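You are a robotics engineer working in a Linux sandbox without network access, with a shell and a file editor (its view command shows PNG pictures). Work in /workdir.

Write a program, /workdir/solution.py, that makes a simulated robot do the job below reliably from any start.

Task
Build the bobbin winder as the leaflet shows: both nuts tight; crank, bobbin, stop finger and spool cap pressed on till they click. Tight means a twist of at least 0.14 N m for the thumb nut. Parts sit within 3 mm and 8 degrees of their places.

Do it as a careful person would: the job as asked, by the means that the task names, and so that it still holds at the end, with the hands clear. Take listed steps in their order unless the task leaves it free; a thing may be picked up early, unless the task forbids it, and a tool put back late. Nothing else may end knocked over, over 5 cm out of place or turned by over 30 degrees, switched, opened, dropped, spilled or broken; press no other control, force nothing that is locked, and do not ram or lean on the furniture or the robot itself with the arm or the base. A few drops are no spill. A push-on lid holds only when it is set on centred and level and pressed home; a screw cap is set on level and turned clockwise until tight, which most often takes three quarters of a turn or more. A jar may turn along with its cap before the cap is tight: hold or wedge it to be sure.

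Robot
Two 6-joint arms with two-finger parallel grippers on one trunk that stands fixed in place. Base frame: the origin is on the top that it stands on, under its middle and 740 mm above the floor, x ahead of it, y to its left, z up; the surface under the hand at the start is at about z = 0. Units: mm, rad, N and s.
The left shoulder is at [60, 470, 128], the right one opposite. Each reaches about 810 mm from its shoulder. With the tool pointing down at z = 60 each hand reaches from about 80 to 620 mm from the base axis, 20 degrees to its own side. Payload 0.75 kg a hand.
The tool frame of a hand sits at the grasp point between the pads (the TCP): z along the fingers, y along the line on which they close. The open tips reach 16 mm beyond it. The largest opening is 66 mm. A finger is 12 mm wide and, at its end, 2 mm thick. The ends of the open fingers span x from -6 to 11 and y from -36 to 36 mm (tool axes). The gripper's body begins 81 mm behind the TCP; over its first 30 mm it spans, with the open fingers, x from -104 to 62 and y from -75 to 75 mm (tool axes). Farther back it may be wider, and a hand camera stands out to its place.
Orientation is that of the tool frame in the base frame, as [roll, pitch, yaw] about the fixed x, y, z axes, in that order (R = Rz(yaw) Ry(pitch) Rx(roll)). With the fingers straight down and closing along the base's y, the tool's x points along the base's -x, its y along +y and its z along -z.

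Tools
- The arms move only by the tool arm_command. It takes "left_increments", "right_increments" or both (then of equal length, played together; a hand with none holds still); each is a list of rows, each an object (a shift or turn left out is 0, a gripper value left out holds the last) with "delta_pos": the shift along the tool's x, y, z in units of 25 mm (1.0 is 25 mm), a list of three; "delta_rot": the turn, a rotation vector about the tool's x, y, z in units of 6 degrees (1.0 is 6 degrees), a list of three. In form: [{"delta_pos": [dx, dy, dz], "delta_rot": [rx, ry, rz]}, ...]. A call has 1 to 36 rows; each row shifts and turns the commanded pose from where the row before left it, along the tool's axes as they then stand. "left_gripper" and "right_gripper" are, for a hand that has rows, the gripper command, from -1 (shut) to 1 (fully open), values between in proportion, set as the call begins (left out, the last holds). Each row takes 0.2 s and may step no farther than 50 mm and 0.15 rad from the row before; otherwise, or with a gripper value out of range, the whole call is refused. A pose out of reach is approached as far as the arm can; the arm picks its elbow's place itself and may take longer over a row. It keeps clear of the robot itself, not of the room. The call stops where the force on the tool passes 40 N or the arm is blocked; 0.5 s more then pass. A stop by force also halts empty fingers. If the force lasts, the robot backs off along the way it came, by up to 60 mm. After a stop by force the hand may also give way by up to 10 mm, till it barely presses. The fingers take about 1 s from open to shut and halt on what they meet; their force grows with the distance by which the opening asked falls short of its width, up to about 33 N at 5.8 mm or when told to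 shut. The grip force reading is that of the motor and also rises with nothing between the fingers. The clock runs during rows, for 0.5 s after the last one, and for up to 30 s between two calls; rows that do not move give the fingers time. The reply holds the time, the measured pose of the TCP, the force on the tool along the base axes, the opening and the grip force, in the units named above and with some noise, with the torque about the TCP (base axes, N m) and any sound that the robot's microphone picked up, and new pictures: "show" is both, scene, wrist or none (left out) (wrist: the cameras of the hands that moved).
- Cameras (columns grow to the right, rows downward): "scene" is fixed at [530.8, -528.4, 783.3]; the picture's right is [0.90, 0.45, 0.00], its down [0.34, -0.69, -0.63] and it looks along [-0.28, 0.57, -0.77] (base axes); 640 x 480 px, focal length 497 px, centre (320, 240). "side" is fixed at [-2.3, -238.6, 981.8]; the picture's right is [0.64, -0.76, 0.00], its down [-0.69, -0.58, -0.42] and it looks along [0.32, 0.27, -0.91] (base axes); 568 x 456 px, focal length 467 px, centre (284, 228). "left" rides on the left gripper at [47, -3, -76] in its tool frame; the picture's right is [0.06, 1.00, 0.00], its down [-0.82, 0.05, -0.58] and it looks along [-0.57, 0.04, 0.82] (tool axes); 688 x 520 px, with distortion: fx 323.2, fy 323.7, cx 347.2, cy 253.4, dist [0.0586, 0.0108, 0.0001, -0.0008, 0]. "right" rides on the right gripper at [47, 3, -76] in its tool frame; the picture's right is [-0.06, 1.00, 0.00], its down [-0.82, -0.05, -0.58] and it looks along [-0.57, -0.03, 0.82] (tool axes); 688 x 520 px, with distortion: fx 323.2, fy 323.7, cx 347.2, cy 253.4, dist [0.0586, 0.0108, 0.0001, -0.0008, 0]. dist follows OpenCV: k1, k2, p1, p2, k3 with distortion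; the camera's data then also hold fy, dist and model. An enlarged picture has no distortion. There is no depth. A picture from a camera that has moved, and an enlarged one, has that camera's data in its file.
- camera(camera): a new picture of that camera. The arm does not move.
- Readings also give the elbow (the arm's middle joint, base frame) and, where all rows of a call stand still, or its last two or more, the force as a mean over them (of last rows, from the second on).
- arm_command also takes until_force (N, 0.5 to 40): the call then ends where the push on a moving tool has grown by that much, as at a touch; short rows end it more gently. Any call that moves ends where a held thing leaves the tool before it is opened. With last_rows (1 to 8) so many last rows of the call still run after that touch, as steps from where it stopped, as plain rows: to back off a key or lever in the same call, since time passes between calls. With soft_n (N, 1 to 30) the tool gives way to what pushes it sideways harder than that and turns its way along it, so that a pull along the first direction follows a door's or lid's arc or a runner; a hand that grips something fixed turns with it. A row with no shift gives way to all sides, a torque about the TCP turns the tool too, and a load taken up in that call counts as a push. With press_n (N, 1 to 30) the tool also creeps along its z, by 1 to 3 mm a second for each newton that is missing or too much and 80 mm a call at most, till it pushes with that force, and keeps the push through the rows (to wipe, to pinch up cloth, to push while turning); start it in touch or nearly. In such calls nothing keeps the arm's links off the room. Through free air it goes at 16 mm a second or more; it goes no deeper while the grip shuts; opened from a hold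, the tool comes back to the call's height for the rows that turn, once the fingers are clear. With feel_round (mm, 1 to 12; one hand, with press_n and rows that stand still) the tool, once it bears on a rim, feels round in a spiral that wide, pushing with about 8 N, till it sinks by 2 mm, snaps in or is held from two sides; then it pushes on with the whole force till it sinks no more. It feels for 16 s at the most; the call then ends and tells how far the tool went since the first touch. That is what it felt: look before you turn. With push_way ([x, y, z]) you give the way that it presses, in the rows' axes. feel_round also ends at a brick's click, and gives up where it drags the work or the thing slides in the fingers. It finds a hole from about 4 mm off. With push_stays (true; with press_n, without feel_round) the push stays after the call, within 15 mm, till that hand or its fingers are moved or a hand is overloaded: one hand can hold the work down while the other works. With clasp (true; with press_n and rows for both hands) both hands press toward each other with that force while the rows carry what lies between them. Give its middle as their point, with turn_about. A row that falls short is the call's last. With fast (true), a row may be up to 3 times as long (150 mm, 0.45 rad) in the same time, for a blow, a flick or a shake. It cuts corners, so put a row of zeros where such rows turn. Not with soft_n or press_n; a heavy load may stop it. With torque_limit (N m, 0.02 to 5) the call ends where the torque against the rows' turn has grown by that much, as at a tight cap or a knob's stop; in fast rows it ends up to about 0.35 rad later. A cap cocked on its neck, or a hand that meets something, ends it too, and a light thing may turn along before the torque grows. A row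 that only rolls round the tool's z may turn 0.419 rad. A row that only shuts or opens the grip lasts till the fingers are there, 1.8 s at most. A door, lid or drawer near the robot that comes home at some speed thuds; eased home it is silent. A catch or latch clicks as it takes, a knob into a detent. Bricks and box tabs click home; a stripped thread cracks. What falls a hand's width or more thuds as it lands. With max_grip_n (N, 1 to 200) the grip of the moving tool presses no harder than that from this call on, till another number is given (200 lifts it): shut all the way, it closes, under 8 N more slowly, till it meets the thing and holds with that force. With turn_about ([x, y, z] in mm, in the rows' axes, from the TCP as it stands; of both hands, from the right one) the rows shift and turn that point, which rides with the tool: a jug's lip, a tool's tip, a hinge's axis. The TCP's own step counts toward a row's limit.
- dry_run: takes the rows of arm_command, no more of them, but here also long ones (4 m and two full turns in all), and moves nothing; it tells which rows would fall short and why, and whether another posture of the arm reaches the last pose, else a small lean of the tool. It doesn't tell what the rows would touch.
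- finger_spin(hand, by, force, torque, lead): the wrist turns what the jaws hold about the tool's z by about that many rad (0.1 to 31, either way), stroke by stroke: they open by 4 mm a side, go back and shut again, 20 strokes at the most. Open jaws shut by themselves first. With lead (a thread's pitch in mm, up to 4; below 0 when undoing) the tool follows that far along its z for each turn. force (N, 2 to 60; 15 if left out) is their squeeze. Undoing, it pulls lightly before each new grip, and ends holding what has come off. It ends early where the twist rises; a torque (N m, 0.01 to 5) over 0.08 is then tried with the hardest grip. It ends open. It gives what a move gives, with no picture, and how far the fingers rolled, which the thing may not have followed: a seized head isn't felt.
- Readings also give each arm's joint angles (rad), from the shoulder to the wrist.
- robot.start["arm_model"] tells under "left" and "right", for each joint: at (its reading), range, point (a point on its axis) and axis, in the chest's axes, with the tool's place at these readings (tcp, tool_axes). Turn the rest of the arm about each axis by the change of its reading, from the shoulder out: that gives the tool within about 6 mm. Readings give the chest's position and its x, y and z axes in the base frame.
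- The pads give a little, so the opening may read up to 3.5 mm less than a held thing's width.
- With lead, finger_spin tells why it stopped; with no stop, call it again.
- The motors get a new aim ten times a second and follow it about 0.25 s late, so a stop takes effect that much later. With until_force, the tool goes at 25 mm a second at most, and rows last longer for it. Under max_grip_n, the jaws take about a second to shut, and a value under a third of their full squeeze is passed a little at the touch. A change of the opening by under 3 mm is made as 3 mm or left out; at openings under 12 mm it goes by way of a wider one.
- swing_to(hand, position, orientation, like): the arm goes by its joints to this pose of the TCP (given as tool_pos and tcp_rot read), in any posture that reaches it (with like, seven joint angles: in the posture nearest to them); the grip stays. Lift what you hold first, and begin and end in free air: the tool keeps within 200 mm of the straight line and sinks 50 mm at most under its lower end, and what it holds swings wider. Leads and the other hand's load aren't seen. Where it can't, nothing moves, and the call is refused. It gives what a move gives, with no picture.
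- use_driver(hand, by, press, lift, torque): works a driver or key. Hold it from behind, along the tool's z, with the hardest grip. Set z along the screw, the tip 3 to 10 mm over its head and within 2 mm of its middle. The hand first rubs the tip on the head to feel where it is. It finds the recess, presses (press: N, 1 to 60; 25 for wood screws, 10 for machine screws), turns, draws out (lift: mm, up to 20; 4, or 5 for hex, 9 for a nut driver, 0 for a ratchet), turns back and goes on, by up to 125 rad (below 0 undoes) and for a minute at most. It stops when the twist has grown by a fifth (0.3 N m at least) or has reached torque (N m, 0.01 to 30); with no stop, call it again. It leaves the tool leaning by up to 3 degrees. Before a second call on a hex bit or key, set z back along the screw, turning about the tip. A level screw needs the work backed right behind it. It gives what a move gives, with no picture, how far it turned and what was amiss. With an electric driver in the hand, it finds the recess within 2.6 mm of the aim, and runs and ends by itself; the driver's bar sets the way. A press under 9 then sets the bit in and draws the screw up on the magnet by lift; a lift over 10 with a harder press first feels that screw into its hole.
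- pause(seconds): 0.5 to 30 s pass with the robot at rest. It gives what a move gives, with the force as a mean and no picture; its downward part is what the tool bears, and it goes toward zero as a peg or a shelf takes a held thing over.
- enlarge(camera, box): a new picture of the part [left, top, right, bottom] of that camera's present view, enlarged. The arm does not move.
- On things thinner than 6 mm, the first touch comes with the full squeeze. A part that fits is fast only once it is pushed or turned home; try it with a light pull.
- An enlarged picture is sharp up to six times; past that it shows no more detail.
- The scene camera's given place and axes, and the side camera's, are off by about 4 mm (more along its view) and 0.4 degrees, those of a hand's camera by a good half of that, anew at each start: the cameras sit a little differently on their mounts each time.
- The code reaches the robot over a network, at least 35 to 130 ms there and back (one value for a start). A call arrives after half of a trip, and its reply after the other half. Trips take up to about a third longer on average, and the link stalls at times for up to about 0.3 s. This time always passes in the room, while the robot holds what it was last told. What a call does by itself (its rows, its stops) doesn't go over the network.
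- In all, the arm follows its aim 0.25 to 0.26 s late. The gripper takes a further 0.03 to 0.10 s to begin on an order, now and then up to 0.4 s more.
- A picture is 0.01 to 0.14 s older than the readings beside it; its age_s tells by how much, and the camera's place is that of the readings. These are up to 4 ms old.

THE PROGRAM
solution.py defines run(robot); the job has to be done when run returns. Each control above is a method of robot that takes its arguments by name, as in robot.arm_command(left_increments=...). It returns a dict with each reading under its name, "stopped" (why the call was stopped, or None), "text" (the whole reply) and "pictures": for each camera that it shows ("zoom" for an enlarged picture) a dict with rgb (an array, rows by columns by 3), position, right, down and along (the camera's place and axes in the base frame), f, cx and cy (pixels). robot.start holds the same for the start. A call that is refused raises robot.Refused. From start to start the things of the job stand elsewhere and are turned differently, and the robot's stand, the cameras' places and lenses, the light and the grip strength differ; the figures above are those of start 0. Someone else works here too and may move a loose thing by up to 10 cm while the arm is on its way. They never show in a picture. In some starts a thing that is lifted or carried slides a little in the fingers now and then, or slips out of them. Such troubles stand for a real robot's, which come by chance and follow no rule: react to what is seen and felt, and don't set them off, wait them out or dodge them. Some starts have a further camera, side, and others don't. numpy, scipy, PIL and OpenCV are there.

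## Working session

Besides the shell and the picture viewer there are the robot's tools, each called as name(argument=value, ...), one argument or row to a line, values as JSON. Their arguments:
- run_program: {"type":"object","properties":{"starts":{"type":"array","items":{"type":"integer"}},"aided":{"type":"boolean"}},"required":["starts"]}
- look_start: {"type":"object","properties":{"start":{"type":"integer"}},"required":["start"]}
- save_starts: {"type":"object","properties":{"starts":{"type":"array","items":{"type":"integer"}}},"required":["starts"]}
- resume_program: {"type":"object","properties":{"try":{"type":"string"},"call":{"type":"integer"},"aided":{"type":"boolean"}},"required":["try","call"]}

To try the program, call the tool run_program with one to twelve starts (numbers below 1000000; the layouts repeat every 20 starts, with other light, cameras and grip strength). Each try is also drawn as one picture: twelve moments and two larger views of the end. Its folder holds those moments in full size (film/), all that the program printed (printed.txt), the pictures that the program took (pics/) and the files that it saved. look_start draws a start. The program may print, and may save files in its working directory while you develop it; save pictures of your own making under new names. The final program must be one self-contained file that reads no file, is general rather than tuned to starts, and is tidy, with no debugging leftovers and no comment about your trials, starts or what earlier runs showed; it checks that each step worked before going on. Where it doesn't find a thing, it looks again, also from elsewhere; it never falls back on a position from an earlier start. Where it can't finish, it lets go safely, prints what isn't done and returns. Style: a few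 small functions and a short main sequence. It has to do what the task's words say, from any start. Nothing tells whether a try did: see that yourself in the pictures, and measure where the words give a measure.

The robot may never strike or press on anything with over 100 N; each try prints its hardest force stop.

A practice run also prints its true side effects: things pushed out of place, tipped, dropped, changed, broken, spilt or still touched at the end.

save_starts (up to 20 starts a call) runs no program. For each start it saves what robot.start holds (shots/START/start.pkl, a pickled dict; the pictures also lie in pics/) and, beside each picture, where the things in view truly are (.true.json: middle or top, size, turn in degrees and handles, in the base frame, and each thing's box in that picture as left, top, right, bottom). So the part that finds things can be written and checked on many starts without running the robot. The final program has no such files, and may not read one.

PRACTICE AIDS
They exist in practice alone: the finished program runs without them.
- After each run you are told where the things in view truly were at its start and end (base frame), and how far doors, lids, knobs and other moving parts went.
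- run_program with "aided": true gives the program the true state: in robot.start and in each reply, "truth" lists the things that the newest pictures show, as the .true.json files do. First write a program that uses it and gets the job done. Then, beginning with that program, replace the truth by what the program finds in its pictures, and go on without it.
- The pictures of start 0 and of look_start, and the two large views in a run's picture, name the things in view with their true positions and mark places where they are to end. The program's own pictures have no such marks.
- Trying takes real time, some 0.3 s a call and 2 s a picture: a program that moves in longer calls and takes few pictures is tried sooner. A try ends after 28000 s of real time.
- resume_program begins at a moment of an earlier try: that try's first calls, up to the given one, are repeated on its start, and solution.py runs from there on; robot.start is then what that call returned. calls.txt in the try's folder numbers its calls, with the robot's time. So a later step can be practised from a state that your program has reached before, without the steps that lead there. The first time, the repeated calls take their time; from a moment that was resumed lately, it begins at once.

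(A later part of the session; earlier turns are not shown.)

```bash
cd /workdir; cat src/75_find*
```

```text
# ------------------------------------------------------------------ finding the parts

Suspect = namedtuple("Suspect", "thing shape attitude handicap")
TABLE_TOP = [block(0, 0, 900, 900, -1, 0)]
TABLE = np.stack(np.meshgrid(np.arange(-70, 580, CELL), np.arange(-600, 600, CELL), 0.0), -1)[:, :, 0]
# Fingertips, yaw and lean of the left hand for views that cover its half of the table.
SURVEY = [((300, 510, 220), 0), ((260, 210, 260), 0.8), ((100, 110, 260), 0), ((260, 110, 260), 1.57),
          ((260, 160, 260), 0)]
# The roll and pitch with which fallen parts come to rest, and a handicap for each: a leaning fit
# is freer than the others, while undersides and shiny flanks show their edges less.
SIDE, HEAD, LEANING = (0, 1.57, 0), (3.14, 0, 0), (0, 0.42, 0.08)
FALLEN = [(CRANK, [(1.54, 0.08, 0), (-1.54, 0.08, 0)]), (STOP, [(1.57, 0.17, 0), (-1.57, 0.17, 0)]),
          (PLATE, [(0.42, 0, 0.08), (-0.42, 0, 0.08)]), (SPINDLE, [SIDE, (0, 1.77, 0)]),
          (NUT, [SIDE, (3.14, 0, -0.15), LEANING]), (BOBBIN, [(0, 1.57, -0.1), LEANING]),
          (HUB, [(0, 1.9, 0), HEAD, LEANING]), (CAP, [(0, 2.15, 0), HEAD, LEANING]),
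          (WHEEL, [(0, 2.13, 0), LEANING]), (TYRE, [SIDE, LEANING]),
          *((shape, [SIDE]) for shape in (GUIDE, PIN, SPOOL))]


def attitudes(part):
    """The part in each way that it may rest. Untouched parts but for the crank stand upright."""
    ways = [(0, 0, 0)]
    if part.touched or part.shape is CRANK:
        ways += next((ways for shape, ways in FALLEN if shape is part.shape), [LEANING])
    for *turn, handicap in ways:
        T = pose(turn=Rotation.from_euler("xy", turn).as_matrix())
        yield Suspect(part, part.shape, part.grounded(T), handicap)


def suspects(bench):
    """All that is still to be found."""
    found = [Suspect(rest, rest.laden(), np.eye(4), 0) for rest in bench.rests if rest.T is None]
    lost = {id(part.shape): part for part in bench.parts[::-1]
            if part.T is None and not part.rest and not part.fitted}
    return found + [suspect for part in lost.values() for suspect in attitudes(part)]


def boards(bench):
    """What the missing things may lie on, as pairs of shape and pose."""
    fallen = any(suspect.thing.touched for suspect in suspects(bench))
    raised = [(shape, T) for shape, T in bench.things() if fallen and shape in (BASE, PLATE, PIN_REST)]
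    return [(TABLE_TOP, np.eye(4))] + raised


def hidden_floor(view, things, level):
    """The cells of a level floor that these things hide from the camera, with a margin."""
    mask = np.zeros(TABLE.shape[:2], np.uint8)
    for shape, T in things:
        for solid in shape:
            sight = apply(T, cloud([solid], 12)) - view.eye
            flat = view.eye[:2] + sight[:, :2] * (view.eye[2] - level) / np.maximum(-sight[:, 2:], 40)
            cells = ((flat - TABLE[0, 0, :2]) / CELL).round().astype(np.int32)
            cv2.fillConvexPoly(mask, cv2.convexHull(cells), 1)
    return cv2.dilate(mask, np.ones((7, 7))) > 0


def patches(bench, view, board, at):
    """The outlines of what the picture shows on a board besides the known things."""
    radius, level = np.add(board[0].profile[-1], (0, at[2, 3]))
    floor = TABLE + level * UP
    things = [(shape[1:] if shape is board else shape, T) for shape, T in bench.things()]
    shade = cv2.GaussianBlur(np.log(view.rgb + 25), (0, 0), 1.2)
    slope = np.hypot(cv2.Sobel(shade, -1, 1, 0), cv2.Sobel(shade, -1, 0, 1)).max(2) / 8
    near = norm(floor - view.eye, axis=2) < min(1.6 * view.eye[2], 500)
    near &= (np.abs(apply(inv(at), floor))[..., :2] - radius + 4.5 < (board[0].hx, board[0].hy)).all(2)
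    busy = (view.sample(slope, view.pixels(floor)) > 0.03) & view.sees(floor) & near
    busy = (busy & ~hidden_floor(view, things, level)).astype(np.uint8)
    busy = cv2.morphologyEx(busy, cv2.MORPH_CLOSE, np.ones((3, 3)))
    outlines = cv2.findContours(busy, cv2.RETR_EXTERNAL, cv2.CHAIN_APPROX_NONE)[0]
    outlines = [floor[line[:, 0, 1], line[:, 0, 0]].astype(np.float32) for line in outlines]
    outlines = [line for line in outlines if min(cv2.minAreaRect(line[:, :2].copy())[1]) > 9]
    return sorted(outlines, key=len, reverse=True)


def paints(view):
    """The paint that each pixel shows."""
    r, g, b = np.moveaxis(np.log(tints(view) + 0.03), -1, 0)
    return np.select([r - g > 0.4, b - r > 0.4, g - b > 0.2, g < -1.1, g > 0.1],
                     [RED, BLUE, YELLOW, DARK, PLAIN | YELLOW], PLAIN)


def silhouette(view, shape, T):
    mask = np.zeros(view.blind.shape, np.uint8)
    for solid in shape:
        for span in zip(solid.profile, solid.profile[1:]):
            pixels = view.pixels(apply(T, cloud([solid._replace(profile=span)], 4)))
            cv2.fillConvexPoly(mask, cv2.convexHull(pixels.round().astype(np.int32)), 1)
    return mask


def blemish(view, painted, suspect, T):
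    """How much speaks against a suspect at T: strange paint on it, its paint round it on the
    table, or that the picture does not show it whole. On the base it mirrors strange paint."""
    inside, points = silhouette(view, suspect.shape, T), apply(T, cloud(suspect.shape))
    rim = cv2.dilate(inside, np.ones((7, 7))) > cv2.dilate(inside, np.ones((3, 3)))
    own, raised = suspect.thing.paints, points[:, 2].min() > 6
    strange = ((painted & own == 0) & (inside > 0)).sum() / max(inside.sum(), 1)
    spilt = ((painted & own > 0) & (painted & PLAIN == 0) & rim).sum() / max(rim.sum(), 1)
    hidden = 1 - view.sees(points).mean()
    allowed = 0.4 if raised else 0.02 if own & PLAIN else 0.2
    return 2 * max(strange - allowed, 0) + max(spilt - 0.1, 0) * (not raised) + 2 * max(hidden - 0.05, 0)


def lodged(view, ground, part, T):
    """T, brought along the line of sight till the part is clear of the ground."""
    sight = view.eye - middle_of(part.shape, T)
    poses = (pose(rise * sight / sight[2]) @ T for rise in range(0, 25, 2))
    return next((T for T in poses if ground.depth(apply(T, part.points)) < 1), T)


def match(view, patch, suspect, ground):
    """The suspect's likeliest pose in a patch, and how well its edges match there."""
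    attitude = lifted(suspect.attitude, patch[0, 2])
    points = apply(attitude, cloud(suspect.shape))
    middle, radius = cv2.minEnclosingCircle(points[:, :2].astype(np.float32))
    centre, extent = cv2.minEnclosingCircle(patch[:, :2].copy())
    if not (0.3 if suspect.thing.touched else 0.55) * radius < extent < radius + 70:
        return attitude, 0
    centre = view.on_level(view.pixels(np.r_[centre, patch[0, 2]]), points[:, 2].mean())[0]
    reach = abs(extent - radius) + 8
    turns = any(solid.hx for solid in suspect.shape) or askew(attitude)
    step = max(reach / (12 if turns else 25), radius / 30, 1)
    yaws = np.linspace(0, 2 * np.pi, int(2.5 * radius / step) if turns else 1, False)
    start = pose((-middle[0], -middle[1], 0)) @ attitude

    def edges(view, T):
        return view.edges(suspect.shape, T, max(radius / 25, 0.7))

    T = best_match([view], edges, [upright(*centre[:2], 0, yaw) @ start for yaw in yaws], reach, step)[0]
    leaning = 0.2 < tilt_of(T) < 0.8
    if suspect.thing.touched and not leaning:
        T = lodged(view, ground, suspect.thing, T)
    pivot, found = apply(T @ inv(start), (0, 0, patch[0, 2])), []
    propped = leaning or suspect.shape is PLATE
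    free = leeway(3, 6) if propped else leeway((3, 3, 1.5), (0.5, 0.5, 5 * turns))
    for turn in [0, np.pi] if radius > 60 else [0]:
        guess = best_match([view], edges, [nudged(T, np.r_[0, 0, 0, 0, 0, turn], pivot)], step, step / 2)[0]
        fit = fit_edges([view], edges, guess, free, (step, step / 2, 0.5, 0.3), pivot)
        found.append(best_match([view], edges, [fit.T], 0, 0.5))
    return max(found, key=lambda pair: pair[1])


def identify(bench, wide, painted, view, patch, least):
    """Tells which missing thing a patch shows, if any, and notes its place."""
    taken, ground, best = Relief(bench.things(), 0), bench.ground(), (least, None, None)
    for suspect in suspects(bench):
        T, score = match(view, patch, suspect, ground)
        middle = middle_of(suspect.shape, T)
        score -= suspect.handicap + 0.1 * missed(suspect.thing, middle)
        if score > best[0] and taken.depth(middle[None]) < 0:
            log('    suspect', suspect.thing.name, '%.2f %.2f' % (score, blemish(wide, painted, suspect, T)), middle, tilt_of(T)) if VERBOSE else 0  #dev
            score -= blemish(wide, painted, suspect, T)
            best = max(best, (score, suspect.thing, T), key=lambda found: found[0])
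    if best[1]:
        best[1].place(best[2])
        log('  found', best[1].name, '%.2f' % best[0], best[2][:3, 3], 'tilt %.0f' % (tilt_of(best[2]) * 57.3))  #dev


def search(bench, arm, least):
    """Looks for the missing things among what the hand's camera shows."""
    wide, tried = arm.look(), []
    rec('survey', arm.side, wide, bench.base)  #dev
    painted = paints(wide)
    while suspects(bench) and len(tried) < 20:
        fresh = [patch for board in boards(bench) for patch in patches(bench, wide, *board)
                 if all(norm(patch.mean(0) - place) > 6 for place in tried)]
        if not fresh:
            return
        tried.append(fresh[0].mean(0))
        view = arm.zoom(wide, around(fresh[0], 12))
        rec('patch', arm.side, view, None, patch=fresh[0])  #dev
        identify(bench, wide, painted, view, fresh[0], least)


def make_way(bench, arm):
    """Gets the other arm out of this one's way, and this one's fingers clear of things."""
    for other in bench.arms:
        if other is not arm and not other.parked:
            park(other, bench.things())
    points = apply(arm.hand, np.vstack([hand_cloud(width) for width in (0, 22, 44, 66)]))
    depth = Relief(bench.things(), 4).depth(points)
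    if depth > -4:
        arm.rise(depth + 8, 10)
    arm.sync()


def look_from(bench, arm, poses, least):
    """Searches from one pose after the other for as long as something is missing. A thing is
    taken as found where it matches at least so well."""
    things = bench.things() + UNKNOWN
    relief, points = Relief(things, 12), hand_cloud(66)
    for T in poses:
        if suspects(bench) and arm.posture(T) is not None and relief.depth(apply(T, points)) < -10:
            make_way(bench, arm)
            if arm.width < 60:
                arm.grip(66)
            travel(arm, T, things)
            search(bench, arm, least)


def survey(bench):
    """Searches the whole table, if need be again from other sides and less strictly."""
    for turn, least in ((0, 0.5), (0.6, 0.41), (-0.6, 0.35)):
        for arm in bench.arms:
            poses = [hand_at((x, y * arm.sign, z - 80 * abs(turn)), (yaw + turn) * arm.sign, 0.5)
                     for (x, y, z), yaw in SURVEY]
            look_from(bench, arm, poses, least)


def look_round(bench, spot):
    """Searches round a spot on the table from several sides."""
    arm = min(bench.arms, key=lambda arm: norm(arm.shoulder - spot))
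    ways = [[arm.viewpoint(spot, 270, yaw * arm.sign, lean) for lean in (0.4, 0.1, -0.2, -0.5, 0.7)]
            for yaw in (0, -1.57, 1.57, -0.8, 0.8, -2.4)]
    ways = [[T for T in way if arm.posture(T) is not None][:1] for way in ways]
    look_from(bench, arm, sum(ways, [])[:4], 0.43)


def look_afresh(bench, spot):
    """Searches round a spot, not trusting the places of the things there: a fall may shift them."""
    loose = bench.rests + [part for part in bench.parts if not (part.rest or part.fitted)]
    near = {thing: thing.T for thing in loose if thing.T is not None and norm(thing.T[:3, 3] - spot) < 150}
    for thing in near:
        thing.place(None)
    look_round(bench, spot)
    for thing, T in near.items():
        thing.place(T if thing.T is None else thing.T)


def find(bench, part):
    """Makes sure that the part's place is known: searches where it was last, then all over."""
    if part.T is not None and not part.rest and missed(part, middle_of(part.shape, part.T)) > 1:
        part.lose(part.T[:3, 3])
    for look in look_round, look_afresh:
        if part.T is None and part.last is not None:
            look(bench, part.last * (1, 1, 0))
    if part.T is None:
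        survey(bench)
    if part.T is None and part.rest:
        part.rest = None
        find(bench, part)
    if part.T is None:
        raise Failure(f"the {part.name} was not found")
```

```bash
cd /workdir; cat src/80_work.py
```

```text
# ------------------------------------------------------------------ measuring closely


class Bench:
    """The robot, and what is known of the things on the table. doubter is the arm, if any, that
    did not see the base where it was thought to be."""

    base = leaflet = doubter = None

    def __init__(self, robot):
        self.robot, self.arms = robot, [Arm(robot, side) for side in ("right", "left")]
        self.parts = kit()
        plate, guide, pin, felt = (self.parts[k] for k in (4, 10, 11, 12))
        self.rests = [Rest("bridge rest", PLATE_REST, (plate, 0, 12)),
                      Rest("pin rest", PIN_REST, (pin, 52.3, 8), (guide, 0, 8), (felt, -52.3, 18))]

    def things(self, *without):
        """Everything that stands in the way, as pairs of shape and pose."""
        parts = [(part.shape, self.base @ part.seat if part.fitted else part.T)
                 for part in self.parts if part not in without and (part.fitted or part.T is not None)]
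        rests = [(rest.shape, rest.T) for rest in self.rests if rest.T is not None]
        return [(FIXTURES, np.eye(4)), (LEAFLET, self.leaflet), (BASE, self.base), *rests, *parts]

    def ground(self, *without):
        """The relief of what loose parts may lie on."""
        loose = [part for part in self.parts if not part.fitted and part.shape is not PLATE]
        return Relief(self.things(*loose, *without)[2:], -2)


def spun(part, T):
    """The poses that a part at T may take by rolling between the pads."""
    yaws = np.linspace(-0.6, 0.6, 31) if part.shape in (CRANK, STOP) else [0]
    return [nudged(T, np.r_[0, 0, 0, yaw * T[:3, 2]], apply(T, part.hold.point)) for yaw in yaws]


def sight_part(bench, arm, part):
    """Measures closely where a part lies under the hand. Its rest, if it has one, shows the way.
    A thin, shiny part that lies on its side does not show its height."""
    view = arm.zoom(arm.look(), around(apply(part.T, part.points), 12))
    give = 0.1 if part.lying and not part.stands_alone else 1
    turns = np.linspace(-3, 3, 7) / norm(part.points, axis=1).max() if part.yaws or askew(part.T) else [0]
    guesses = [nudged(part.T, np.r_[0, 0, z * give, 0, 0, turn]) for z in (-3, 0, 3) for turn in turns]
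    reach = 12
    if part.rest:
        laden, guesses = part.rest.laden(), [T @ inv(part.T) @ part.rest.T for T in guesses]
        part.rest.place(best_match([view], lambda view, T: view.edges(laden, T, 0.5), guesses, reach)[0])
        guesses, reach = [lifted(part.T, z) for z in (-1.5, 0, 1.5)], 2.4
    others = [thing for thing in bench.things(part)[3:] if norm(thing[1][:2, 3] - part.T[:2, 3]) < 70]

    def edges(view, T):
        return view.edges(part.shape, T, 0.5, others)

    T, score = best_match([view], edges, guesses, reach)
    tilt = 3 if abs(part.T[2, 2]) < 0.999 and part.stands_alone else 0.5
    free = leeway((2, 2, 2 * give), (tilt, tilt, 3 * (len(turns) > 1 or tilt > 1)))
    fit = fit_edges([view], edges, T, free, (1, 0.5, 0.25, 0.12))
    log('  seen', bench.robot.n, gap(fit.T, part.T) * DEG, 'score %.2f share %.2f' % (score, fit.share)); save(f'{bench.robot.n:04d}_seen', view, [edges(view, fit.T)[::2]]); rec('seen', part.name, view, fit.T)  #dev
    if score + fit.share < 0.88:
        part.lose(part.T[:3, 3])
        raise Trouble(f"the {part.name} is not where it was")
    part.T = fit.T


def sight_held(arm, part, wide):
    """Measures the part's pose in the hand afresh: it may have slid or swung between the pads."""
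    T, axes, pinch = arm.hand @ part.held, arm.hand[:3, :3], apply(arm.hand, TIP - (0, 0, 5))
    view = arm.zoom(wide, around(apply(T, part.points), 2 + 5 * bool(part.yaws)))

    def edges(view, T):
        return view.edges(part.shape, T, 0.4)

    T = best_match([view], edges, spun(part, T), 1.5 * (part.shape in (CRANK, STOP)), 0.5)[0]
    swings = [nudged(T, np.r_[0, 0, 0, turn * axes[:, 1]], pinch) for turn in np.linspace(-0.64, 0.64, 17)]
    free = np.kron(np.eye(2), axes) @ leeway((1, 0.5, 0.7), 1.5 if part.yaws else (0.5, 1.5, 0))
    kept, slid = (fit_edges([view], edges, guess, free, (1, 0.5, 0.25, 0.12), pinch)
                  for guess in (T, best_match([view], edges, swings, 7, 0.6, axes.T[::2])[0]))
    fit = slid if slid.share > kept.share + 0.04 and slid.count > 0.95 * kept.count else kept
    log('  held', arm.robot.n, gap(inv(arm.hand) @ fit.T, part.held) * DEG, 'tilt %.1f share %.2f %.2f' % (tilt_of(fit.T) * 57.3, kept.share, slid.share), 'pinch', apply(inv(arm.hand) @ fit.T, part.hold.point)); save(f'{arm.robot.n:04d}_held', view, [edges(view, fit.T)[::2]]); rec('held', part.name, view, fit.T, hand=arm.hand, guess=T)  #dev
    part.held = inv(arm.hand) @ fit.T


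def base_edges(bench, *hiding):
    """The edges of the base and what is fitted to it, as a function of view and pose."""
    shapes = [(BASE, np.eye(4))] + [(part.shape, part.seat) for part in bench.parts if part.fitted]

    def edges(view, T):
        placed = [(shape, T @ seat) for shape, seat in shapes]
        solid = [*hiding, (BASE[1:], placed[0][1])] + placed[1:]
        return np.vstack([view.edges(shape, at, 0.7, [s for s in solid if s[1] is not at])
                          for shape, at in placed])
    return edges


def sight_base(bench, arm, wide, spot, *hiding):
    """The base's pose as this hand's camera sees it round a spot in the base's frame."""
    spot, edges = apply(bench.base, spot), base_edges(bench, *hiding)
    box = np.array([(x, y, z) for x in (-32, 32) for y in (-32, 32) for z in (-25, 0)])
    view = arm.zoom(wide, spot + box)
    fit = fit_edges([view, wide], edges, bench.base, leeway(3, 0.5), (2, 1, 0.5, 0.25, 0.15), spot)
    if fit.share < 0.58:
        turns = [nudged(bench.base, np.r_[0, 0, 0, 0, 0, turn], spot) for turn in np.linspace(-0.1, 0.1, 9)]
        guess = best_match([wide], edges, turns, 16, 1)[0]
        fit = max(fit, fit_edges([view, wide], edges, guess, leeway(3, 0.5), (1, 0.5, 0.25, 0.15), spot),
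                  key=lambda fit: fit.share)
    log('  base', bench.robot.n, np.r_[apply(fit.T @ inv(bench.base), spot) - spot, gap(fit.T, bench.base)[3:]] * DEG, 'share %.2f' % fit.share); save(f'{bench.robot.n:04d}_base', view, [edges(view, fit.T)[::2]])  #dev
    if fit.share < 0.45:
        bench.doubter = arm
        raise Trouble("the base is not where it was")
    shift = spot - apply(fit.T @ inv(bench.base), spot)
    bench.base = nudged(bench.base, np.r_[-shift[:2], 0, 0, 0, wrap(yaw_of(fit.T) - yaw_of(bench.base))], spot)
    return fit.T, view


def find_base(bench):
    """Lets the arm that missed the base look for it from high above."""
    bench.doubter.rise(100, 20)
    found = first_sight(bench.doubter, base_edges(bench), 0.56)[1].T
    bench.base, bench.doubter = upright(*found[:2, 3], 0, yaw_of(found)), None


def sight_mate(bench, part, base, view, *hiding):
    """How far the tip of a loose shaft or pin that the part goes on stands off its place."""
    below = [other for other in bench.parts if other.fitted and norm((other.seat - part.seat)[:2, 3]) < 1]
    mate = max(below, key=lambda other: other.top, default=None)
    if mate is None:
        return np.eye(4)
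    T = base @ mate.seat

    def edges(view, at):
        rows = view.edges(mate.shape, at, 0.2, hiding)
        return rows[rows[:, 2] > T[2, 3] + mate.points[:, 2].max() - 10]

    guess = best_match([view], edges, [T], 4 if mate.shape is PIN else 1, 0.25)[0]
    fit = fit_edges([view], edges, guess, leeway((1, 1, 0.1)), (0.5, 0.25, 0.12))
    log('  mate', mate.name, gap(fit.T, T)[:3], 'share %.2f' % fit.share); save(f'{bench.robot.n:04d}_mate', view, [edges(view, fit.T)[::2]])  #dev
    return fit.T @ inv(T) if fit.share > 0.5 else np.eye(4)


def swing_of(view, T):
    """Roughly how far the blue arm of the stop finger is swung from where it points at T."""
    yaws = np.arange(-np.pi, np.pi, 0.05)
    points = apply(T, [[(r * np.cos(yaw), r * np.sin(yaw), 10) for r in range(12, 23, 2)] for yaw in yaws])
    _, green, blue = np.moveaxis(view.sample(view.rgb + 10, view.pixels(points)), -1, 0)
    blue = (np.log(blue / green) * view.sees(points)).mean(1)
    return np.angle(1 + (blue > max(blue.max() - 0.1, 0.15)) @ np.exp(1j * yaws))


def shows_foot(view, T):
    """Whether the pin at T is upside down: its foot has a sharp edge, while its top is smooth."""
    rows = view.edges(turned((3, 80), (3, 81)), T, 0.2)
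    near = rows[(rows[:, :2] - apply(T, 81 * UP)[:2]) @ unit((view.eye - T[:3, 3])[:2]) > 1.5]
    return len(near) > 8 and view.search(near, np.outer((-0.15, 0, 0.15), UP), 0.15).max() > 0.5


def sight_seated(bench, arm, part):
    """Looks at a part that was let go on its mate. Gives its seat and its step from there."""
    wide = arm.look()
    base = sight_base(bench, arm, wide, part.seat[:3, 3], (part.shape, bench.base @ part.seat))[0]
    seat = base @ part.seat
    start = seat @ upright(0, 0, 0, swing_of(wide, seat) if part.shape is STOP else 0)
    span = np.vstack([apply(lifted(start, z), part.points) for z in (0, min(part.lead, 25))])
    view = arm.zoom(wide, around(span, 4 + 3 * bool(part.yaws)))
    others = [(BASE[1:], base)] + [(other.shape, base @ other.seat) for other in bench.parts if other.fitted]

    def edges(view, T):
        return view.edges(part.shape, T, 0.4, others)

    guesses = [lifted(T, z) for T in spun(part, start) for z in np.arange(-1, part.lead + 2, 0.7)]
    guess, score = best_match([view], edges, guesses, 0.8)
    for lean, shift in (play for shape, *play in PLAY if shape is part.shape):
        guesses = [nudged(T, np.r_[0, 0, 0, x, y, 0], apply(T, 6 * UP)) for T in (guess, seat)
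                   for x, y in product(np.linspace(-lean, lean, 7), repeat=2)]
        guess, score = best_match([view], edges, guesses, shift)
    free = leeway((0.5, 0.5, 2), (1, 1, 4 * bool(part.yaws)))
    fit = fit_edges([view], edges, guess, free, (1, 0.5, 0.25, 0.12))
    log('  inspect', bench.robot.n, gap(fit.T, seat) * DEG, 'score %.2f share %.2f' % (score, fit.share)); save(f'{bench.robot.n:04d}_insp', view, [edges(view, fit.T)[::2]]); part.shape is NUT or rec('insp', part.name, view, fit.T, seat=seat)  #dev
    step = gap(fit.T, seat)
    if part.shape is PIN and part.fallen and shows_foot(view, fit.T):
        step[3] = np.pi
    return seat, step if score + fit.share > 1.08 and step[2] > -4.5 and norm(step[:2]) < 5 else None

# ------------------------------------------------------------------ taking and putting


def pick(bench, part, plan):
    """Takes a part up."""
    arm = plan.arm
    make_way(bench, arm)
    arm.grip(opening(part.hold.width, part.hold.cramped))
    tips = apply(part.T @ plan.grasp, TIP)[2]
    rise = max(apply(part.T, part.points)[:, 2].max() - tips + 12, 30)
    travel(arm, lifted(part.T @ plan.grasp, rise), bench.things())
    sight_part(bench, arm, part)
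    T, part.touched = part.T @ plan.grasp, True
    arm.go(lifted(T, rise - 6), lifted(T, 14), pace=8)
    arm.hover(T, TIP, 6, 0.9)
    arm.sink(T[2, 3], firmest=3)
    arm.rest()
    if norm(arm.tips - apply(T, TIP)) > 6:
        raise Trouble(f"the fingers did not get to the {part.name}")
    arm.grip(0, part.force)
    log('  grasp', gap(arm.hand, T) * DEG, 'width', arm.width)  #dev
    if not holding(arm, part):
        raise Trouble(f"the fingers missed the {part.name}")
    held = inv(arm.hand) @ part.T
    part.held, part.rest = pose((0, -apply(held @ plan.grasp, TIP)[1], 0)) @ held, None
    arm.rise(22, 5)


def holding(arm, part):
    return -4 < arm.width - part.hold.width < 1.5


def in_hand(part):
    return part.held is not None and not part.free and holding(part.arm, part)


def set_down(bench, part, plan):
    """Puts the held part on the free place that the plan names."""
    arm, width = plan.arm, part.hold.width
    travel(arm, lifted(plan.goal @ inv(part.held), 25), bench.things(part), apply(part.held, part.points))
    sight_held(arm, part, arm.look())
    T = plan.goal @ inv(part.held)
    arm.hover(T, TIP, 6, 2)
    arm.sink(T[2, 3] - 5, firmest=3.5)
    log('  set down', gap(arm.hand @ part.held, plan.goal) * DEG, arm.force)  #dev
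    placed = pose(gap(arm.hand @ part.held, plan.goal)[:3] * (1, 1, 0)) @ plan.goal
    if tilt_of(placed) < 0.8:
        placed = upright(*placed[:2, 3], 0, yaw_of(placed))
    arm.rest()
    arm.grip(opening(width))
    part.T, part.held, part.moves = placed, None, part.moves + 1


def put_away(bench, part):
    """Stands a part that the hand still holds on the table."""
    part.arm.rise(25, 4)
    part.arm.sync()
    for limit in 2.5, 6, 30:
        plan = standing_plan(bench, part, part.arm, inv(part.held), Room(bench, part), limit)
        if plan:
            return set_down(bench, part, plan)
    raise Failure(f"there is no place to put the {part.name} down")


def line_up(bench, part, plan):
    """Carries the part to where the camera sees both it and its seat, then over the seat. Gives
    the hand's pose with the part seated."""
    arm, things, load = plan.arm, bench.things(part), apply(part.held, part.points)
    T = lifted(bench.base @ plan.goal @ inv(part.held), part.lead + 12)
    aside = min(norm(part.points[:, :2], axis=1).max(), 27) + 8
    beside = pose(-aside * unit(T[:3, 0] * (1, 1, 0))) @ T
    points = apply(beside, np.vstack([load, hand_cloud(arm.width)]))
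    beside = within_reach(arm, lifted(beside, max(Relief(things, 6).depth(points) + 8, 0)))
    travel(arm, beside, things, load)
    wide = arm.look()
    sight_held(arm, part, wide)
    hiding = part.shape, arm.hand @ part.held
    base, view = sight_base(bench, arm, wide, (*part.seat[:2, 3], part.entry), hiding)
    seated = sight_mate(bench, part, base, view, hiding) @ base @ plan.goal @ inv(part.held)
    arm.go(lifted(seated, max(beside[2, 3] - seated[2, 3], part.lead + 14)), pace=8)
    return seated


def engage(arm, part, seated, feel):
    """Starts the part on its mate, if asked feeling for it, and tells whether it went on."""
    entry, foot = lifted(seated, part.lead), part.held[:3, 3]
    def st(tag): log('  ', tag, arm.robot.n, np.r_[apply(arm.hand, foot) - apply(entry, foot), gap(arm.hand, entry)[3:]] * DEG, 'F', arm.force, 'w', arm.width)  #dev
    engage.st = st  #dev
    arm.hover(entry, foot, 5, 0.45)
    went = arm.sink(entry[2, 3] - 4.5, 1.8)
    st('engage %s' % went)  #dev
    if feel and not went:
        arm.send([arm.aim], may_stop=True, press_n=5, feel_round=3, push_way=(-arm.hand[2, :3]).tolist())
        went = arm.hand[2, 3] < entry[2, 3] - 2.7
        st('felt %s' % went)  #dev
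    return went


def slide_down(arm, part, seated):
    """Takes the started part down its mate, and tells whether it kept on it. The plate has to
    pass all its pegs: let go on one of them, it would jam."""
    if part.shape is NUT:
        arm.rest()
        arm.roll(WIND - arm.wrist, 0.2, torque_limit=0.05)
    else:
        arm.go(lifted(seated, -1), pace=4, free=False)
        engage.st('down lead %.1f' % part.lead)  #dev
    step = gap(arm.hand @ part.held, seated @ part.held)
    return norm(step[:2]) < 4 and (part.shape is not PLATE or step[2] < 8)


def put_on(bench, part, plan):
    """Gets the held part onto its mate, down as far as it goes, and lets it go."""
    arm = plan.arm
    arm.clicked = False
    for attempt in range(6):
        seated = line_up(bench, part, plan)
        if engage(arm, part, seated, attempt >= 2) and slide_down(arm, part, seated):
            break
        arm.rise(max(seated[2, 3] + part.lead - arm.hand[2, 3], 0) + 14, 4)
        arm.sync()
    else:
        raise Trouble(f"the {part.name} would not go on")
    arm.rest()
    arm.grip(opening(part.width, part.shape is NUT))
    part.free = True

# ------------------------------------------------------------------ making fast


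def straddle(arm, T, point):
    """Brings the hand down, turned as it is, till one of its points is at the origin of T."""
    goal = pose(T[:3, 3] - apply(arm.hand, point)) @ arm.hand
    arm.go(lifted(goal, max(arm.hand[2, 3] - goal[2, 3], 14)), lifted(goal, 14), pace=8)
    arm.hover(goal, point, 5, 0.7)
    arm.sink(goal[2, 3], firmest=3)


def grip_nut(arm, part, T, offset, force):
    """Takes hold of the nut at T, with its axis so far off the middle of the pads."""
    level = hand_at((0, 0, 0), yaw_of(arm.hand) + np.pi)
    arm.go(pose(arm.hand[:3, 3], level[:3, :3]))
    straddle(arm, lifted(T, 5.7), TIP - (offset, 0, 0))
    arm.grip(0, force)
    if not holding(arm, part):
        raise Trouble("the fingers missed the nut")
    arm.rest()


def tighten(arm):
    """Turns slowly on till the pads slip, and gives the twist that it reached."""
    twists = []
    for _ in range(6):
        arm.roll(0.07, 0.025)
        twists.append(arm.twist)
    log('   tighten', arm.robot.n, twists, arm.width)  #dev
    arm.roll(-0.015)
    return sorted(twists)[-2]


def back_off(arm, part, width):
    """Lets go of a part on its mate and rises to where the camera sees it."""
    if abs(arm.width - part.width) < 3:
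        arm.grip(width)
    arm.rise(part.top + 27 - arm.tips[2])
    if arm.width < part.width:
        arm.grip(width)


def screw_down(bench, part):
    """Runs a nut down by strokes of the wrist and tightens it. Tells whether it is on its stud."""
    stalls = proofs = 0
    for turn in range(24):
        arm = part.arm
        back_off(arm, part, opening(part.width, True))
        if turn == 0 and change_stance(bench, part):
            continue
        arm.roll((0 if stalls else -WIND) - arm.wrist)
        arm.sync()
        seat, step = sight_seated(bench, arm, part)
        if step is None or proofs >= 2:
            return step is not None
        height, T = step[2], lifted(seat, max(step[2] - 1, 0))
        if stalls and height < min(2 + 0.8 * stalls, 4.4):
            grip_nut(arm, part, T, 0, 200)
            twist = tighten(arm)
            proofs += sum(twist > level for level in TIGHT)
            stalls *= twist > 0.13
        else:
            grip_nut(arm, part, T, 1.7, 15)
            stopped = arm.roll(WIND - arm.wrist, 0.2, torque_limit=0.05 if height < 2.7 else 0.1)
            stalls = stalls + 1 if stopped and height < 4.4 else 0
            log('   stroke', arm.robot.n, apply(arm.hand, (1.0, 0, 16.2)) - T[:3, 3], 'q6 %.2f' % arm.wrist, arm.force, arm.twist, arm.width, stopped)  #dev
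    raise Failure(f"the {part.name} did not get tight")


def turn_back(arm, part, T, angle):
    """Turns a part that sits askew on its mate."""
    straddle(arm, lifted(T, part.pinch - 3), TIP)
    arm.grip(0, 15)
    arm.go(nudged(arm.hand, np.r_[0, 0, 0, -angle * UP], T[:3, 3]), free=False)
    log('   turned back', arm.robot.n, angle * 57.3, arm.width, arm.twist)  #dev
    arm.rest()


def push_home(arm, part, T):
    """Presses the part at T down with the tips of the half shut fingers."""
    width, top = part.face
    arm.grip(width)
    straddle(arm, lifted(T, top), TIP + (np.clip(-30 * arm.hand[2, 0], -4, 4), 0, 0))
    arm.press(36 if part.clicks else 12)
    arm.rest()


def take_off(bench, arm, part, T):
    """Takes a part that is upside down off its mate and lays it aside."""
    straddle(arm, lifted(T, part.pinch - 3), TIP)
    arm.grip(0)
    part.held, part.free = inv(arm.hand) @ T, False
    put_away(bench, part)
    part.T = part.reversed(part.T)


def change_stance(bench, part):
    """Brings either hand upright over a part on its mate, if it can work there much more easily
    than the hand as it stands. Tells whether it did."""
    room, seat = Room(bench, part), bench.base @ part.seat
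    way = apply(seat, (0, 0, part.pinch)) - part.arm.tips
    now = pose(way) @ part.arm.hand
    present = room.cost(part.arm, now) + 8 * (np.pi - tilt_of(now)) + max(norm(way[:2]) - 15, 0) / 5
    stances = [hand_at((0, 0, part.pinch), yaw) for yaw in part.yaws or ALL_WAYS[::2]]
    cost, stance, arm = min(((*room.take(arm, seat, stances), arm) for arm in bench.arms), key=lambda way: way[0])
    log('   stance %.1f' % present, 'best %.1f' % cost, arm.side)  #dev
    if cost + 1.15 >= min(present, 8):
        return False
    arm.clicked, part.T, part.free = part.arm.clicked, lifted(seat, part.lead), True
    make_way(bench, arm)
    part.arm, part.held = arm, inv(stance)
    arm.grip(opening(part.width, part.shape is NUT))
    travel(arm, lifted(seat @ stance, part.top + 22 - seat[2, 3] - part.pinch), bench.things())
    log('   changed stance', arm.robot.n)  #dev
    return True


def press_down(bench, part):
    """Sees a part home on its mate. Tells whether it is; if not, it has to be taken up anew.
    After a fall, the stop finger or the bobbin may be upside down: then it does not click."""
    pushes = 0
    for turn in range(14):
        arm = part.arm
        back_off(arm, part, opening(part.width))
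        if tilt_of(arm.hand) < 2.6 and change_stance(bench, part):
            continue
        arm.sync()
        seat, step = sight_seated(bench, arm, part)
        if step is None:
            return False
        T, loose = lifted(seat, max(step[2], 0)), part.clicks and not arm.clicked
        swing = step[5] * (part.shape in (CRANK, STOP))
        if step[3] > 3 or loose and abs(swing) > 0.6:
            part.T, part.held = part.reversed(T) if step[3] > 3 else T @ upright(0, 0, 0, swing), None
            return False
        if not loose and abs(swing) < 0.135 and step[2] < 2.2 + 0.4 * min(pushes, 4):
            return True
        if loose and part.shape in (STOP, BOBBIN) and part.fallen and pushes > 1:
            take_off(bench, arm, part, T)
            return False
        if turn % 7 == 0 and change_stance(bench, part):
            continue
        if abs(swing) > (0.07 if loose else 0.135):
            turn_back(arm, part, T, swing)
        else:
            push_home(arm, part, T)
            pushes += 1
    raise Failure(f"the {part.name} did not go home")

# ------------------------------------------------------------------ the job


def fetch(bench, part):
    """Takes the part to its mate, or to a place from which it can be taken there."""
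    find(bench, part)
    part.misses.append(middle_of(part.shape, part.T))
    plan = choose_plan(bench, part)
    log('PLAN', part.name, plan.arm.side, bench.robot.n, 'seated' if plan.seated else plan.goal[:3, 3], 'yaw %.0f %.0f lean %.0f' % ((yaw_of(part.T @ plan.grasp) * 57.3 + 180) % 360, (yaw_of(plan.goal @ plan.grasp) * 57.3 + 180) % 360, 180 - tilt_of(plan.grasp) * 57.3))  #dev
    part.plan, part.arm, part.free = plan, plan.arm, False
    pick(bench, part, plan)
    part.misses.pop()
    (put_on if plan.seated else set_down)(bench, part, plan)


def follow_up(bench, part):
    """Sees to a part that the hand has let go, missed or lost."""
    tips = part.arm.tips
    part.arm.rest()
    near = part.held is not None and norm((apply(bench.base @ part.seat @ inv(part.held), TIP) - tips)[:2]) < 40
    if near or part.free and change_stance(bench, part):
        part.fitted = (screw_down if part.shape is NUT else press_down)(bench, part)
    if not part.fitted:
        part.arm.grip(max(part.arm.width, opening(part.width)))
        part.arm.rise(40)
        if part.held is not None:
            part.fallen = True
            part.lose(tips)
    part.arm = part.held = None


def build_in(bench, part):
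    """Brings a part to its place and makes it fast there, starting anew after any trouble."""
    for _ in range(32):
        try:
            if bench.doubter and not (part.shape is PLATE and in_hand(part)):
                find_base(bench)
            elif part.arm is None:
                fetch(bench, part)
            elif not in_hand(part):
                follow_up(bench, part)
            elif part.plan.seated and not part.stands_alone and part.setbacks < 4:
                put_on(bench, part, part.plan)
            else:
                put_away(bench, part)
        except Trouble as trouble:
            print(f"{part.name}: {trouble}")
            part.setbacks += 1
            log('TROUBLE', bench.robot.n, trouble, part.arm and (part.arm.tips, part.arm.width))  #dev
        if part.fitted:
            return
    raise Failure(f"the {part.name} could not be fitted")


def withdraw(bench, arm):
    """Lets go of what the hand holds and takes it clear of the work."""
    for part in bench.parts:
        if part.arm is arm and in_hand(part):
            put_away(bench, part)
    if not arm.parked:
        arm.rest()
        arm.grip(min(arm.width + 10, 66))
        arm.rise(40)
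        park(arm, UNKNOWN if bench.base is None else bench.things() + UNKNOWN)


def build(bench):
    if bench.base is not None: return [build_in(bench, part) or checkpoint(bench, str(k)) for k, part in enumerate(bench.parts) if not part.fitted]  #dev
    for arm in bench.arms:
        park(arm)
    bench.base, bench.leaflet = calibrate(bench.arms)
    survey(bench)
    checkpoint(bench, 'found')  #dev
    for part in bench.parts:
        build_in(bench, part)
        checkpoint(bench, str(bench.parts.index(part)))  #dev


def attempt(step, bench, *arguments):
    try:
        step(bench, *arguments)
    except (Trouble, Failure, bench.robot.Refused) as reason:
        print("Stopped:", reason)
        log('FAILED', bench.robot.n, reason)  #dev


def run(robot):
    robot = Counted(robot); again = resumed(robot); Bench = (lambda r: again) if again else globals()['Bench']  #dev
    bench = Bench(robot)
    attempt(build, bench)
    for arm in bench.arms:
        attempt(withdraw, bench, arm)
    left = [part.name for part in bench.parts if not part.fitted]
    print("Not fitted: " + ", ".join(left) if left else "The bobbin winder is built.")
    log('END', robot.clock)  #dev
```

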